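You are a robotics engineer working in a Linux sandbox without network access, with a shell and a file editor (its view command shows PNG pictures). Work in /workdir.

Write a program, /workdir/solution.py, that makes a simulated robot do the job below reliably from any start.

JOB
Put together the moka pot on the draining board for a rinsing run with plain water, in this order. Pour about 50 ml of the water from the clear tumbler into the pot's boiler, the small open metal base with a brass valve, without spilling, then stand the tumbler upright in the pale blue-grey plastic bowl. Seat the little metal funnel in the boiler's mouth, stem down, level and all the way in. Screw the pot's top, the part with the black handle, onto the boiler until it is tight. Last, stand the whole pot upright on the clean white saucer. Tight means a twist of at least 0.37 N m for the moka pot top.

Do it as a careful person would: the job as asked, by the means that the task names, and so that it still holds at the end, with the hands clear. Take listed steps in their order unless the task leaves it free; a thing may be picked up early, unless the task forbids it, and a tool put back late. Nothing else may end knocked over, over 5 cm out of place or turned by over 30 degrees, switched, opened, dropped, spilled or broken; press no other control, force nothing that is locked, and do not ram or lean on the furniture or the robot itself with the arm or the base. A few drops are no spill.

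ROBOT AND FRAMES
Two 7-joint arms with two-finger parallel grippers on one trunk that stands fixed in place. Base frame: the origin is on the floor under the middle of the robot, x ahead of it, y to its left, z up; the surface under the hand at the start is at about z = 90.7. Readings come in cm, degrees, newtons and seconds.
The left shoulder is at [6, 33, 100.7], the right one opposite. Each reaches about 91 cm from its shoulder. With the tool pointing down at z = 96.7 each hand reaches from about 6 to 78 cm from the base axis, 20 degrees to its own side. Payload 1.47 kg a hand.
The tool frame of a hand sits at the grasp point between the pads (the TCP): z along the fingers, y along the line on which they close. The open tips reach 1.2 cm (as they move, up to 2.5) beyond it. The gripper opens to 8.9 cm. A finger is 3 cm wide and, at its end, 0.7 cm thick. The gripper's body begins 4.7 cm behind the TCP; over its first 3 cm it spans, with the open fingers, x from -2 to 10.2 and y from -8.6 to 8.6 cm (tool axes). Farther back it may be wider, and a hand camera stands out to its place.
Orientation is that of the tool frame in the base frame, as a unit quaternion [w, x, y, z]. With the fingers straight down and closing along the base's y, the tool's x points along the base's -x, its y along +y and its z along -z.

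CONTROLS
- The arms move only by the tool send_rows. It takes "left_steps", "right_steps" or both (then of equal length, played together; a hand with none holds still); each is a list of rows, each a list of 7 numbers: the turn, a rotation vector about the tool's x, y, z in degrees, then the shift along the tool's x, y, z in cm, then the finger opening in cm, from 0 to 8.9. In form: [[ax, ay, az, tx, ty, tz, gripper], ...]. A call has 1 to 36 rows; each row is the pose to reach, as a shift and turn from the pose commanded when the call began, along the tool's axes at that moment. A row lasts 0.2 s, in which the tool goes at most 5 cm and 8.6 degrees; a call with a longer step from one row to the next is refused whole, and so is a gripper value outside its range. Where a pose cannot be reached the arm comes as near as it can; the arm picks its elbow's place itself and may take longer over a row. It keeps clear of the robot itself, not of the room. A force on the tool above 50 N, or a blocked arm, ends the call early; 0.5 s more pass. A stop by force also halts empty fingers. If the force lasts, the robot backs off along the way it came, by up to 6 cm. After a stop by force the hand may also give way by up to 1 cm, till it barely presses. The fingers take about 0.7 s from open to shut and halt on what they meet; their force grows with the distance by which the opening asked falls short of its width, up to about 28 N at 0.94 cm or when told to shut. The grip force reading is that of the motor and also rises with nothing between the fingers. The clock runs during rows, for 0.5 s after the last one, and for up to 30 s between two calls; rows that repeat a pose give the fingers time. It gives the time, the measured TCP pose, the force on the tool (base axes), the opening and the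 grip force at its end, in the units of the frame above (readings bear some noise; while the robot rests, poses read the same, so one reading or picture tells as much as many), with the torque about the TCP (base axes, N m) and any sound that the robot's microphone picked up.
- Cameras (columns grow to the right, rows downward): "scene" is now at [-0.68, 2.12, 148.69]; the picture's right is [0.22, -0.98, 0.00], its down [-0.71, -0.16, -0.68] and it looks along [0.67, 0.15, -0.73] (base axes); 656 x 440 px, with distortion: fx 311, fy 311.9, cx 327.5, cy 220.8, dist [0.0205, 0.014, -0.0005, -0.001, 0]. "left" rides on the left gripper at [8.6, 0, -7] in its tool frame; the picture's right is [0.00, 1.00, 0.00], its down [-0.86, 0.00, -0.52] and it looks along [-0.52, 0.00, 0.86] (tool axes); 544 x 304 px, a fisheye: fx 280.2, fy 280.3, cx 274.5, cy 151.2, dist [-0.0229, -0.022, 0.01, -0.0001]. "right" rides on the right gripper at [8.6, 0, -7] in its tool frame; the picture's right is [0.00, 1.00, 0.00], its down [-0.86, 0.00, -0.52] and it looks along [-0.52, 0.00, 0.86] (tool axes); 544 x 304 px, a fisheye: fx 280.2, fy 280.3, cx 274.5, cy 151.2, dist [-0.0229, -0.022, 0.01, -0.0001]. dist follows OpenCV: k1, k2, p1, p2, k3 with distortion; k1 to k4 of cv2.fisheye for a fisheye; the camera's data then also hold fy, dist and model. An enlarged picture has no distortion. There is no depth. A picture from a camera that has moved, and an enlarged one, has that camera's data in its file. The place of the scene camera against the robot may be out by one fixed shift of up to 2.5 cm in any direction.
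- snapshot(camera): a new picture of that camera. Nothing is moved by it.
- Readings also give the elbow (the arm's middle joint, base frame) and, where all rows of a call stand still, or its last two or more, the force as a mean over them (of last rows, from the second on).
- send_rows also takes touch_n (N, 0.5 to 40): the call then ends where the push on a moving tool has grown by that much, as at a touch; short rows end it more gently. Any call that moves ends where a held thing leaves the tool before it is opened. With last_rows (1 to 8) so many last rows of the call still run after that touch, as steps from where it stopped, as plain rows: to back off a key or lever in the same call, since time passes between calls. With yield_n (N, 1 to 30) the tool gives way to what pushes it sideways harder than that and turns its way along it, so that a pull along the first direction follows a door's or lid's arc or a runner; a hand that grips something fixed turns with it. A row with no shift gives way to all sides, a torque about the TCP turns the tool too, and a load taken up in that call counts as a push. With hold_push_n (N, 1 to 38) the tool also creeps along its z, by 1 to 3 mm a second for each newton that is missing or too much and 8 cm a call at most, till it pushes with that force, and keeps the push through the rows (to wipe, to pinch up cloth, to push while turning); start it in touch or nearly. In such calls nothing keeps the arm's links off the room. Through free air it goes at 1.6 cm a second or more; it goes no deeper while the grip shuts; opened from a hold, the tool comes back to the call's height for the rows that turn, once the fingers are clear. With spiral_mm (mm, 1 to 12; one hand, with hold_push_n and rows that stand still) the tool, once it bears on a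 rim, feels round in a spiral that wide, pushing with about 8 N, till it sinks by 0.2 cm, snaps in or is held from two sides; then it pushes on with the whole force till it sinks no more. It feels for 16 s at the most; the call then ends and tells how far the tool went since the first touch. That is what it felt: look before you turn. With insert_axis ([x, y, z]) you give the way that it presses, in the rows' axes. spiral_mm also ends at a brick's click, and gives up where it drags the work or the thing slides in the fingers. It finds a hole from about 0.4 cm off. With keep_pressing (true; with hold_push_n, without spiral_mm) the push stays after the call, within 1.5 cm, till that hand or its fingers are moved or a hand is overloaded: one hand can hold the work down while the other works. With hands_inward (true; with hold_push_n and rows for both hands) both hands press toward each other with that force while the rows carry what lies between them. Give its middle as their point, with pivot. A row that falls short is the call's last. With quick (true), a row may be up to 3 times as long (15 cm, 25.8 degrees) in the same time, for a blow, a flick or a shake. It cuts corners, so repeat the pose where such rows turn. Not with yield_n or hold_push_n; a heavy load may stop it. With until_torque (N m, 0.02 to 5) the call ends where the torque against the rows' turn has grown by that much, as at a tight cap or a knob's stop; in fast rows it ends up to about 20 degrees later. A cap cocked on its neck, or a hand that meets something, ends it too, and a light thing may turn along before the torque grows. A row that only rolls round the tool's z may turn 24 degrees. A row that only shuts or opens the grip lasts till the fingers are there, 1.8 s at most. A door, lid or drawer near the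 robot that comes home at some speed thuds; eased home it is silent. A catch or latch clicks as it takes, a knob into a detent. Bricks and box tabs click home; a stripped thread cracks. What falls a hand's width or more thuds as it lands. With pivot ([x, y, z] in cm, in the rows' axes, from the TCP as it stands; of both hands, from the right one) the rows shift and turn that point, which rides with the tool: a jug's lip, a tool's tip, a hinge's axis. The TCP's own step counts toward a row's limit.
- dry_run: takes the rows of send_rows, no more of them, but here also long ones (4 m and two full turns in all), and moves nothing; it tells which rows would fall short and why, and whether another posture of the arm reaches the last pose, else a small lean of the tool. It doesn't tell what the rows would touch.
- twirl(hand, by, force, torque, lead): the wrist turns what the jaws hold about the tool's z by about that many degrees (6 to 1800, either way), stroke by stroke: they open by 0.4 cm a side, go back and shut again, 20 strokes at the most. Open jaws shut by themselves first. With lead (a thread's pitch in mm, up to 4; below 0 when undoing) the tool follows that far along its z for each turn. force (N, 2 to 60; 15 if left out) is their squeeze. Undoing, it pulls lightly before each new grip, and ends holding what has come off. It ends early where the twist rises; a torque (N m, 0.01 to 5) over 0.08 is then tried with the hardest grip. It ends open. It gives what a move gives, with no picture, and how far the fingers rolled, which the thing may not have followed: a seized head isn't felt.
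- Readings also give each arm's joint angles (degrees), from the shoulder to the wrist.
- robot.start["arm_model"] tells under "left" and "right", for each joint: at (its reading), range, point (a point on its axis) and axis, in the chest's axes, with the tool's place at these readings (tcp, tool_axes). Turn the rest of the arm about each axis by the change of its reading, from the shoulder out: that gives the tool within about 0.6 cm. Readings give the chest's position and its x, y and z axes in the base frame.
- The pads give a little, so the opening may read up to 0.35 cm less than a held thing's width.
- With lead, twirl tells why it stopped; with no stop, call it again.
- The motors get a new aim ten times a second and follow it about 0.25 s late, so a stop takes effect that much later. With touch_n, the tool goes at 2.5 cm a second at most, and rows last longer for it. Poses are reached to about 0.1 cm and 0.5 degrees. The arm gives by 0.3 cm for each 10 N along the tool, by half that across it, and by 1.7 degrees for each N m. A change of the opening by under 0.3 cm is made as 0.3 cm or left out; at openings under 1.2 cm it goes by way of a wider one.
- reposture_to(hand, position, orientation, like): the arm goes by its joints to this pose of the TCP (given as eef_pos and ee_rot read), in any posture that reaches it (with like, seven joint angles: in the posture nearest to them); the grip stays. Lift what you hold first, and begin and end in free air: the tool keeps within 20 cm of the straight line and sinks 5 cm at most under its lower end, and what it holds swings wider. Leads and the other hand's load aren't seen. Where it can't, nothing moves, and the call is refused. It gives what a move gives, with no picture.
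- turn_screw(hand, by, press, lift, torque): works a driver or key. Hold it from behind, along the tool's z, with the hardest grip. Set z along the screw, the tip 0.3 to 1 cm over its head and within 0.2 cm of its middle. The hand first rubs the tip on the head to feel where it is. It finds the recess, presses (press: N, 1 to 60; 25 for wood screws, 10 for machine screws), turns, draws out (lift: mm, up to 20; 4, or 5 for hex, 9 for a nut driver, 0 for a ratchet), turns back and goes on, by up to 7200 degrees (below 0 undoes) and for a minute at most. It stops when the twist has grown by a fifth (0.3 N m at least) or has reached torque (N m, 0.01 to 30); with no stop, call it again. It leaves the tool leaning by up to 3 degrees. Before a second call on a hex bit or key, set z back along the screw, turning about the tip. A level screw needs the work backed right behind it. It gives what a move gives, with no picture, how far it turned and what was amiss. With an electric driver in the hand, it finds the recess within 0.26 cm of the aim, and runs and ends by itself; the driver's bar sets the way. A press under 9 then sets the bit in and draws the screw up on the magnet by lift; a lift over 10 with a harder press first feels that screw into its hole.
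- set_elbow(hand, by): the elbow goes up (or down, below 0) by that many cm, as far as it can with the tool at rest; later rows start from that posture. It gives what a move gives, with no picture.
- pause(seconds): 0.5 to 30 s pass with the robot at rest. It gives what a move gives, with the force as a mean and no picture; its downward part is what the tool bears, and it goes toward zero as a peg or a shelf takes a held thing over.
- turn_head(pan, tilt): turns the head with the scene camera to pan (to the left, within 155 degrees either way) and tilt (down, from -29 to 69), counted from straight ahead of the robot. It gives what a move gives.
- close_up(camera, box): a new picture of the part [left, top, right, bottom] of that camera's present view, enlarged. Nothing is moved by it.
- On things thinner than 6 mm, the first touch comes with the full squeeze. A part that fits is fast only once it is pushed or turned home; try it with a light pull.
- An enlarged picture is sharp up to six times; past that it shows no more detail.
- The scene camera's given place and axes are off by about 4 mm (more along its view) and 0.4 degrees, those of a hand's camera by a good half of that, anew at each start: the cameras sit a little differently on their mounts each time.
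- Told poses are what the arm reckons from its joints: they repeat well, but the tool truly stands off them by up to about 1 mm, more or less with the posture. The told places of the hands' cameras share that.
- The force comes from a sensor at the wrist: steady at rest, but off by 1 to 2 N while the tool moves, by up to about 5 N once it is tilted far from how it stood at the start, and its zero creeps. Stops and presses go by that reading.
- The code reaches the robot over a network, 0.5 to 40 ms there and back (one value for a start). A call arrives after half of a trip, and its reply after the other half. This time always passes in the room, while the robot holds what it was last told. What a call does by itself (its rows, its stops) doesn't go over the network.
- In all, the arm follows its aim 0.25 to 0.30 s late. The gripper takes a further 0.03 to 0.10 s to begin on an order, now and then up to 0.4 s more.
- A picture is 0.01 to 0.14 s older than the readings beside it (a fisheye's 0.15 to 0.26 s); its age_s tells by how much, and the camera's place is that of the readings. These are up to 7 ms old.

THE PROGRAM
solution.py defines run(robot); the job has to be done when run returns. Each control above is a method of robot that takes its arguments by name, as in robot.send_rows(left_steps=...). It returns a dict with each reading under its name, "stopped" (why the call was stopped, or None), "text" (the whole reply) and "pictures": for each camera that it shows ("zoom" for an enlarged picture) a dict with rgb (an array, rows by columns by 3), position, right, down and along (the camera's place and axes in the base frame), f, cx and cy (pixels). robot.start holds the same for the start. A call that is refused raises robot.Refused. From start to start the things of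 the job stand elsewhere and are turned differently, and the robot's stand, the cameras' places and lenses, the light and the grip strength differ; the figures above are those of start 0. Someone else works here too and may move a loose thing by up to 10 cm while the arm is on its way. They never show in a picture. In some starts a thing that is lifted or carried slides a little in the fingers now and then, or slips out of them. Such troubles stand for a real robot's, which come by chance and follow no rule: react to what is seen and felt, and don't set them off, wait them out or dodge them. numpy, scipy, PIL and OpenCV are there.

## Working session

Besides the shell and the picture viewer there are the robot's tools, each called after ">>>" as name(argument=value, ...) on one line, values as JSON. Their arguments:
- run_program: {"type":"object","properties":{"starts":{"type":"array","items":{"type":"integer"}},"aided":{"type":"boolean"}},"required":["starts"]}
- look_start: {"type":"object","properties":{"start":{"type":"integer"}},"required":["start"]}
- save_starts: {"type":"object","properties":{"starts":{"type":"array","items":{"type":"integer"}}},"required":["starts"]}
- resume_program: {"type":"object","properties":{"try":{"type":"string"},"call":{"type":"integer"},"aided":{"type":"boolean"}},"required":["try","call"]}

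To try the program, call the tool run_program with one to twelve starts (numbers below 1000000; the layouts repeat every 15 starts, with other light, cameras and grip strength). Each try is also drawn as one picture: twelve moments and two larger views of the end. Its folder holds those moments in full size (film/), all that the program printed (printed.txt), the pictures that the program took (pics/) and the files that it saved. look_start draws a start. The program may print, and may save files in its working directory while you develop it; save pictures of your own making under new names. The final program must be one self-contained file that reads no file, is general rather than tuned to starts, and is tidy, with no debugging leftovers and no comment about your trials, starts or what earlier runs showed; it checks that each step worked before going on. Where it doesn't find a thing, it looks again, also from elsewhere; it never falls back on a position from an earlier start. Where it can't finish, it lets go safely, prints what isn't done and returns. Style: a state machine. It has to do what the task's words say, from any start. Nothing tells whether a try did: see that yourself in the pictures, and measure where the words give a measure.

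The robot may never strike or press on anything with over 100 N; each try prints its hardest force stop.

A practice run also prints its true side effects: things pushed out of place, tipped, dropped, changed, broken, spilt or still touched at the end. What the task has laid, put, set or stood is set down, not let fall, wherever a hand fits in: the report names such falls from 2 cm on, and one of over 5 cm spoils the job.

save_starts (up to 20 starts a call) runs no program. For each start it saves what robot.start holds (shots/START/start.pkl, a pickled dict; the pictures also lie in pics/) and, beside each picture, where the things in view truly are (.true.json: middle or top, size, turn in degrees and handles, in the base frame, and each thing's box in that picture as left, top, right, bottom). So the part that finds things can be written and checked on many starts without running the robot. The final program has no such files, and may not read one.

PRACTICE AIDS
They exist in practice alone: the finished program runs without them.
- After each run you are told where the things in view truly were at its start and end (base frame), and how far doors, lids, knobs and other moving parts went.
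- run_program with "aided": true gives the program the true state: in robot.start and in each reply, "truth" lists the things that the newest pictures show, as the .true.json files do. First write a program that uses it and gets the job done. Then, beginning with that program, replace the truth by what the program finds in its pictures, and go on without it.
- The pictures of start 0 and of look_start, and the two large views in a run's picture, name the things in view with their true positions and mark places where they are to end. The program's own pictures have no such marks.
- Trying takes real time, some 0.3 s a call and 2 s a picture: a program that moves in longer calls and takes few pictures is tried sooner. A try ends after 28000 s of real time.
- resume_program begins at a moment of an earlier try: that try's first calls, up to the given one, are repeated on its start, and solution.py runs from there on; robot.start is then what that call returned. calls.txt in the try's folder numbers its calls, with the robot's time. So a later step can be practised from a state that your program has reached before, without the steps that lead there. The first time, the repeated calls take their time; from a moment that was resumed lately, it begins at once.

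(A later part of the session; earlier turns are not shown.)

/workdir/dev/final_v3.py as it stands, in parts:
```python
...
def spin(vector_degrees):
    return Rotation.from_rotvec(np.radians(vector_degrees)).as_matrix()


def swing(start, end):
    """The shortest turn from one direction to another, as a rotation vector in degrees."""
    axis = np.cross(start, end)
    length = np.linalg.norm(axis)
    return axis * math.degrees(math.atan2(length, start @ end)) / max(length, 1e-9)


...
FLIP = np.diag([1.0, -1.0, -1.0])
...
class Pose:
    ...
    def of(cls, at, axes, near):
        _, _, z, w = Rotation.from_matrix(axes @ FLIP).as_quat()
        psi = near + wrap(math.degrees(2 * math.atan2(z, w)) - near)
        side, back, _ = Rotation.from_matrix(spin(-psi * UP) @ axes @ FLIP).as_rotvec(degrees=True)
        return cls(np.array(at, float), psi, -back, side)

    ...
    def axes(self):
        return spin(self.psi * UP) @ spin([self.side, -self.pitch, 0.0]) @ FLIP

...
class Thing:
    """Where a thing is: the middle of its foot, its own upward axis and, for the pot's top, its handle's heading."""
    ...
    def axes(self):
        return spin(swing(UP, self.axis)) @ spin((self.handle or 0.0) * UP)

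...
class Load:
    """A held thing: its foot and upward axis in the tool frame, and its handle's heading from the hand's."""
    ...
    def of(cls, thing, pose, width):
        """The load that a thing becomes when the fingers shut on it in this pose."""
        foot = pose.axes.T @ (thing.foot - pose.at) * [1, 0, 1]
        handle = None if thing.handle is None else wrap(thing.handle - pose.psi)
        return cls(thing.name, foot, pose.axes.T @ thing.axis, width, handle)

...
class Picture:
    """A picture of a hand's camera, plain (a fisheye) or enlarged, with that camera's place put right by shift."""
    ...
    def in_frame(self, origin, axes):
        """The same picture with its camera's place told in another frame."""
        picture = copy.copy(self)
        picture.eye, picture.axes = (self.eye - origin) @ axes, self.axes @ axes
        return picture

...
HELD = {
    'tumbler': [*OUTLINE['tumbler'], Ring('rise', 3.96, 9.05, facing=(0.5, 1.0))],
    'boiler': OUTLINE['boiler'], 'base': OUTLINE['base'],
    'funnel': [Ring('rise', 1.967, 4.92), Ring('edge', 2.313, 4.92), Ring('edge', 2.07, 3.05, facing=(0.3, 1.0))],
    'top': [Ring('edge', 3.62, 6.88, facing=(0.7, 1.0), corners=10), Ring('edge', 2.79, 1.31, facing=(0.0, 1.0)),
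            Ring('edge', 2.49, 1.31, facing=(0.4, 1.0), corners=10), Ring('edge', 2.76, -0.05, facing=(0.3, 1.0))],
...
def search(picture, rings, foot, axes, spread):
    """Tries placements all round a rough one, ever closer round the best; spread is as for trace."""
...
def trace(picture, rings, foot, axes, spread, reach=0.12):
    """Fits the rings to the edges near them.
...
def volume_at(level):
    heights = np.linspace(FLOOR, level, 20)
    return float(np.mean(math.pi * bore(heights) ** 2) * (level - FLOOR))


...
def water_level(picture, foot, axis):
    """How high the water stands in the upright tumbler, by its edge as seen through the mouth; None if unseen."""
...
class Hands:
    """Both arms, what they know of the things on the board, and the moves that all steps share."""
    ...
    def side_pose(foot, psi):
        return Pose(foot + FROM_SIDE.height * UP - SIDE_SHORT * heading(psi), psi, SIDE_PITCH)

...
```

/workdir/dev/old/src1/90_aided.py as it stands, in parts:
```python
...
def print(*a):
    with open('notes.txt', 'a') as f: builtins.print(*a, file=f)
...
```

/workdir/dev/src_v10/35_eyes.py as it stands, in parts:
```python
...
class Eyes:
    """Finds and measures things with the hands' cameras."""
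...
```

```bash
cd /workdir; cat > /tmp/lv3.py <<'E'
import sys, json, glob, os, math
sys.path.insert(0,'/workdir/dev')
import numpy as np
from PIL import Image
import final_v3 as S
from multiprocessing import Pool
C=np.array([[0,1,0],[-0.857,0,-0.515],[-0.515,0,0.857]])
def load(p):
    d=json.load(open(p[:-4]+'.json')); d['rgb']=np.array(Image.open(p).convert('RGB')); return d
rings=S.HELD['tumbler']; play=np.array(S.Eyes.PLAY['tumbler'])
P=S.Hands.side_pose(np.zeros(3),0.0); L0=S.Load.of(S.Thing('tumbler',np.zeros(3)),P,7.45)
def run(d):
    ld=(L0.foot,L0.axis); out=[]
    files=sorted(glob.glob(d+'/pics/*_left.png'))
    nums={int(os.path.basename(p)[:3]) for p in glob.glob(d+'/pics/*_zoom.png')}
    started=False
    for p in files[5:26]:
        n=int(os.path.basename(p)[:3])
        if n+1 in nums:
            if started and len(out)>3: break
            continue
        pic=S.Picture(load(p))
        R=pic.axes.T@C; at=pic.eye-R@np.array([8.6,0,-7])
        pitch=math.degrees(math.acos(min(1,-R[2,2])))
        if not started and not 60<pitch<72: continue
        frame=R@S.FLIP; inside=pic.in_frame(at,frame)
        bel=S.FLIP@ld[0], S.spin(S.swing(S.UP,S.FLIP@ld[1]))
        f,ax,q=S.trace(inside,rings,*bel,play/2,0.1)
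        for t,g in ((1,.03),(3,.12)):
            fit=S.trace(inside,rings,*S.search(inside,rings,*bel,t*play),play/2,0.1)
            if fit[2]>q+g: f,ax,q=fit
            if q>0.35: break
        if q<0.4: continue
        started=True
        axis=S.FLIP@ax[:,2] if np.linalg.norm(S.swing(S.FLIP@ax[:,2],ld[1]))>2 else ld[1]
        h=rings[-1].height; ld=(S.FLIP@(f+h*ax[:,2])-h*axis,axis)
        up=math.degrees(math.asin((S.FLIP@ax[:,2])[0]))
        if pitch>55:
            lv=S.water_level(pic,at+frame@f,frame@ax[:,2]); out.append('U %.1f v%.0f'%(up,S.volume_at(lv) if lv else -1))
        else: out.append('R[%.1f bel %.1f q%.2f]'%(up,math.degrees(math.asin(axis[0])),q))
    return d[-3:]+' '+' | '.join(out[:7])
with Pool(8) as p:
    for l in p.map(run,sorted(glob.glob('runs/056_*')+glob.glob('runs/059_*'))): print(l)
E
OMP_NUM_THREADS=1 python3 /tmp/lv3.py; grep -n "def survey" -B1 -A36 dev/src/35_eyes.py; grep -n "def rule_out" -A14 dev/src/35_eyes.py; cat dev/mk.sh dev/rs.sh; ls dev/src
```

```text
124 U 63.9 v103 | R[64.0 bel 63.9 q0.64] | U 63.4 v55 | U 63.4 v55 | U 63.7 v54
125 U 65.3 v82 | R[65.6 bel 66.0 q0.53] | U 64.4 v34 | U 64.4 v34 | U 65.5 v32
126 U 65.4 v82 | R[65.9 bel 66.0 q0.53] | U 63.8 v34 | U 63.8 v34 | U 64.0 v32
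127 U 65.0 v79 | R[65.5 bel 66.0 q0.56] | U 64.1 v29 | U 64.1 v29 | U 64.1 v29
128 U 65.1 v89 | R[65.1 bel 66.0 q0.63] | U 64.7 v38 | U 64.7 v38 | U 64.9 v38
129 U 65.1 v79 | U 65.7 v79 | U 65.0 v79 | R[68.7 bel 68.7 q0.54] | U 64.8 v29 | U 65.0 v29 | U 65.1 v28
130 U 64.6 v96 | R[64.7 bel 66.0 q0.56] | U 64.6 v48 | U 64.5 v48 | U 64.5 v49
131 U 66.0 v94 | R[66.2 bel 66.0 q0.56] | U 65.9 v44 | U 66.0 v44 | U 66.0 v43
132 U 64.2 v80 | R[65.0 bel 66.0 q0.51] | U 64.0 v41 | U 64.1 v41 | R[65.1 bel 66.0 q0.52] | U 63.9 v27 | U 63.9 v27
133 U 65.9 v81 | R[66.1 bel 66.0 q0.58] | U 65.7 v33 | U 65.6 v33 | U 64.2 v33
134 U 64.2 v100 | R[65.5 bel 64.2 q0.55] | U 64.3 v53 | U 64.0 v53 | U 64.8 v53
135 U 64.2 v92 | R[64.3 bel 66.0 q0.61] | U 63.7 v41 | U 63.7 v41 | U 64.2 v40
136 U 66.4 v96 | R[67.5 bel 66.0 q0.67] | U 67.3 v37 | U 67.4 v37 | U 67.4 v36
137 U 64.0 v106 | R[64.1 bel 64.0 q0.64] | U 64.0 v57 | U 63.9 v57 | U 64.1 v56
138 U 65.5 v109 | R[66.0 bel 66.0 q0.56] | U 64.4 v58 | U 64.4 v58 | U 64.4 v58
139 U 65.4 v98 | R[65.7 bel 66.0 q0.58] | U 65.5 v42 | U 65.4 v42 | U 65.9 v41
140 U 63.8 v98 | R[64.1 bel 63.8 q0.53] | U 63.5 v49 | U 63.6 v49 | U 63.7 v49
141 U 63.6 v90 | R[63.2 bel 63.6 q0.67] | U 67.5 v89 | U 63.8 v90 | R[63.8 bel 63.8 q0.55] | U 63.6 v41 | U 63.6 v41
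142 U 64.4 v97 | R[65.0 bel 66.0 q0.53] | U 64.1 v61 | U 64.2 v61 | R[65.2 bel 66.0 q0.50] | U 63.8 v43 | U 63.9 v43
143 U 63.7 v103 | R[63.7 bel 63.7 q0.66] | U 63.5 v55 | U 63.5 v55 | U 63.6 v55
144 U 65.5 v109 | R[65.6 bel 66.0 q0.50] | U 64.1 v61 | U 64.2 v61 | U 64.7 v61
145 U 65.3 v98 | R[66.1 bel 66.0 q0.57] | U 64.0 v47 | U 63.9 v47 | U 64.3 v47
146 U 65.8 v84 | R[66.2 bel 66.0 q0.56] | U 65.9 v35 | U 64.6 v35 | U 70.4 v34
147 U 64.4 v98 | R[64.6 bel 66.0 q0.64] | U 64.5 v49 | U 64.6 v49 | U 64.3 v48
70-
71:    def survey(self, views, names, known):
72-        """Those of the named things that show in the overviews; one seen before counts more near its last place."""
73-        (low, high), cell, found = self.FIELD, 0.14, {}
74-        for name in (name for name in self.LEAST if name in names):
75-            maps = [likeness(view, SIGNS[name], low, high, on_board([0, 0])[2], cell) for view in views]
76-            leeway = cv2.getStructuringElement(cv2.MORPH_ELLIPSE, (9, 9))
77-            scores = cv2.blur(np.mean([cv2.dilate(scores, leeway) for scores in maps], axis=0), (3, 3))
78-            places = self.rule_out(scores, low, cell, name, found.values())
79-            if name in known:
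80-                scores -= 0.15 * (np.linalg.norm(places - known[name].foot[:2], axis=-1) > 12.0)
81-            score, place = peak(scores, low, cell)
82-            note('survey', name, score, place)  #D
83-            if score > self.LEAST[name]:
84-                foot = on_board(place)
85-                found[name] = Thing(name, foot, handle_heading([view[2] for view in views], foot, name))
86-        return found
87-
88-    def fallen(self, pictures, name, known, within, others):
89-        """How a thing lies on its side near its known place, if it has one; None if it isn't seen so."""
90-        pictures = copy.deepcopy(pictures)
91-        for x, y, radius, z in (column for other in others for column in other.columns()):
92-            ring = on_board([x, y]) + Ring('edge', 0.72 * radius, 0.0).points(16)[0]
93-            for picture in pictures:
94-                picture.hide(np.vstack([ring, ring * [1, 1, 0] + z * UP]))
95-        low, high = self.FIELD
96-        if known:
97-            middle = (known.foot + 4.0 * known.axis)[:2]
98-            low, high = np.clip([middle - within, middle + within], low, high)
99-        score, thing = find_lying(pictures, name, low, high)
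100-        note('lying', name, score, thing.foot, bearing(thing.axis), thing.handle)  #D
101-        return thing if score > (0.25 if len(pictures) > 1 else 0.5) else None
102-
103-    def spot(self, picture, known, others, within):
104-        """Where a thing shows best near its known place, or None."""
105-        cell, low = 0.12, known.foot[:2] - within
106-        scores = np.max([likeness([picture], SIGNS[known.name], low, low + 2 * within, known.foot[2] + off, cell)
107-                         for off in (-0.25, 0.0, 0.25)], axis=0)
64:    def rule_out(scores, low, cell, name, others):
65-        """Clears the places of a likeness map at which the thing would stand in another."""
66-        places = np.asarray(low) + cell * np.indices(scores.shape).transpose(1, 2, 0)
67-        for other in others:
68-            scores[np.linalg.norm(places - other.foot[:2], axis=-1) < SIZE[name][0] + SIZE[other.name][0] - 2.0] = 0
69-        return places
70-
71-    def survey(self, views, names, known):
72-        """Those of the named things that show in the overviews; one seen before counts more near its last place."""
73-        (low, high), cell, found = self.FIELD, 0.14, {}
74-        for name in (name for name in self.LEAST if name in names):
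75-            maps = [likeness(view, SIGNS[name], low, high, on_board([0, 0])[2], cell) for view in views]
76-            leeway = cv2.getStructuringElement(cv2.MORPH_ELLIPSE, (9, 9))
77-            scores = cv2.blur(np.mean([cv2.dilate(scores, leeway) for scores in maps], axis=0), (3, 3))
78-            places = self.rule_out(scores, low, cell, name, found.values())
#!/bin/bash
cd /workdir/dev/src; cat 10_motion.py 20_vision.py 30_water.py 35_eyes.py 40_hands.py 50_job.py 90_aided.py ${1:-95_run.py} > /workdir/solution.py; cd /workdir; python3 -c "import solution"; python3 -m pyflakes solution.py 2>/dev/null | head
#!/bin/bash
# rs.sh run call [runfile]: builds a solution that resumes at the state kept at that call
cd /workdir/dev; python3 - <<P
import pickle,base64
S=pickle.load(open('/workdir/runs/$1/states.pkl','rb'))
body=open('src/$3').read() if '$3' else 'def run(robot):\n    job, state = resumed(robot, BLOB)\n    job.run(state)\n'
open('src/xr.py','w').write('\nBLOB=%r\n'%base64.b64encode(S[$2])+body)
P
bash mk.sh xr.py
00_head.py
10_motion.py
20_vision.py
30_water.py
35_eyes.py
40_hands.py
50_job.py
90_aided.py
95_run.py
x1.py
x2.py
x3.py
x4.py
x5.py
x6.py
x6.tpl
x7.py
x8.py
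x9.py
xr.py
```

```bash
cd /workdir; cmp solution.py dev/final_v3.py && echo same_as_run; grep -n "open(\|pickle\|truth\|imwrite\|\.save(\|#D\|TODO\|start [0-9]\|runs/\|import " solution.py; sed -n 1,24p solution.py; tail -8 solution.py; grep -n "^ *#" solution.py | cut -c1-150; for s in $(seq 136 147); do echo "$s $(tail -1 runs/059_start$s/printed.txt)"; done
```

```text
same_as_run
6:import copy
7:import math
8:from contextlib import suppress
9:from dataclasses import dataclass, field, replace
11:import cv2
12:import numpy as np
13:from scipy.optimize import brentq, least_squares
14:from scipy.spatial.transform import Rotation
"""Puts the moka pot together for a rinsing run: water, funnel, top, saucer.

Job, at the end, is the state machine. Hands plans and makes the moves that its states share, Eyes finds and measures
things with the hands' cameras, Arm drives one arm. Units are cm, degrees, newtons and ml.
"""
import copy
import math
from contextlib import suppress
from dataclasses import dataclass, field, replace

import cv2
import numpy as np
from scipy.optimize import brentq, least_squares
from scipy.spatial.transform import Rotation

UP = np.array([0.0, 0.0, 1.0])
WIDE = 8.9

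# Radius and height of each thing. The base is the boiler with the funnel in it, the pot is the base with the top on.
SIZE = {'tumbler': (3.96, 9.2), 'bowl': (7.4, 7.6), 'saucer': (7.5, 2.0), 'boiler': (3.7, 5.5),
        'funnel': (2.35, 5.1), 'base': (3.7, 5.7), 'top': (4.0, 10.25), 'pot': (4.0, 14.8)}

# How high a thing's foot is over that of what it sits in or on.
TUMBLER_SEAT, FUNNEL_SEAT, TOP_SEAT, POT_SEAT = 0.3, 0.6, 4.55, 0.7
        if apart(self.things['saucer'].foot, self.things['pot'].foot) > 1.5:
            raise Trouble('the pot does not stand in the middle of the saucer')
        self.park(arm)
        return None


def run(robot):
    Job(robot).run()
19:# Radius and height of each thing. The base is the boiler with the funnel in it, the pot is the base with the top on.
23:# How high a thing's foot is over that of what it sits in or on.
39:# ---------------------------------------------------------------- geometry
243:# ---------------------------------------------------------------- arms
432:# ---------------------------------------------------------------- pictures
529:# What gives each thing away in a wide search.
540:# The sharp edges by which each thing is measured.
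551:# The edges that show of a thing between the fingers, from the grip down.
563:# Points (radius, height) on the top's handle.
776:        # What fits as well on both sides is a rib or the edge of the board.
791:# ---------------------------------------------------------------- water
843:# ---------------------------------------------------------------- finding things
864:    # How far each held thing is likely to move in the fingers: ahead, sideways, down (cm) and about them (degrees).
1032:# ---------------------------------------------------------------- planning and handling
1047:# The tumbler is poured from a grip that comes in aslant and stays a little short of its axis.
1051:# The left hand's headings in that grip, counted from straight out from its shoulder, at which its wrist stays bent.
1054:# Where the fingers pinch a fallen thing: how far up its axis, and where that point then is in the tool frame.
1076:    # ---- choosing poses
1173:    # ---- moving about
1205:    # ---- looking
1237:    # ---- taking and putting
1367:# ---------------------------------------------------------------- the job
1374:# The states at which the job's steps begin, and begin again after a trouble.
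1380:# What a state may fail with; a ValueError comes from a fit that finds no answer.
1383:# The places (x, y to the hand's side, z) and pitches from which the board is looked over, in turn.
1411:    # ---- troubles
1450:    # ---- finding things
1496:    # ---- the water
1630:    # ---- the funnel
1692:    # ---- the top
136 Done, with 60 ml of water in the pot and its top tightened to 0.53 N m.
137 Done, with 48 ml of water in the pot and its top tightened to 0.55 N m.
138 Done, with 50 ml of water in the pot and its top tightened to 0.55 N m.
139 Stopped. Not done: standing the tumbler in the bowl; seating the funnel; screwing the top on; tightening the top; standing the pot on the saucer.
140 Done, with 48 ml of water in the pot and its top tightened to 0.52 N m.
141 Done, with 48 ml of water in the pot and its top tightened to 0.61 N m.
142 Done, with 54 ml of water in the pot and its top tightened to 0.54 N m.
143 Done, with 49 ml of water in the pot and its top tightened to 0.54 N m.
144 Done, with 48 ml of water in the pot and its top tightened to 0.53 N m.
145 Done, with 51 ml of water in the pot and its top tightened to 0.52 N m.
146 Done, with 49 ml of water in the pot and its top tightened to 0.53 N m.
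147 Done, with 49 ml of water in the pot and its top tightened to 0.55 N m.
```

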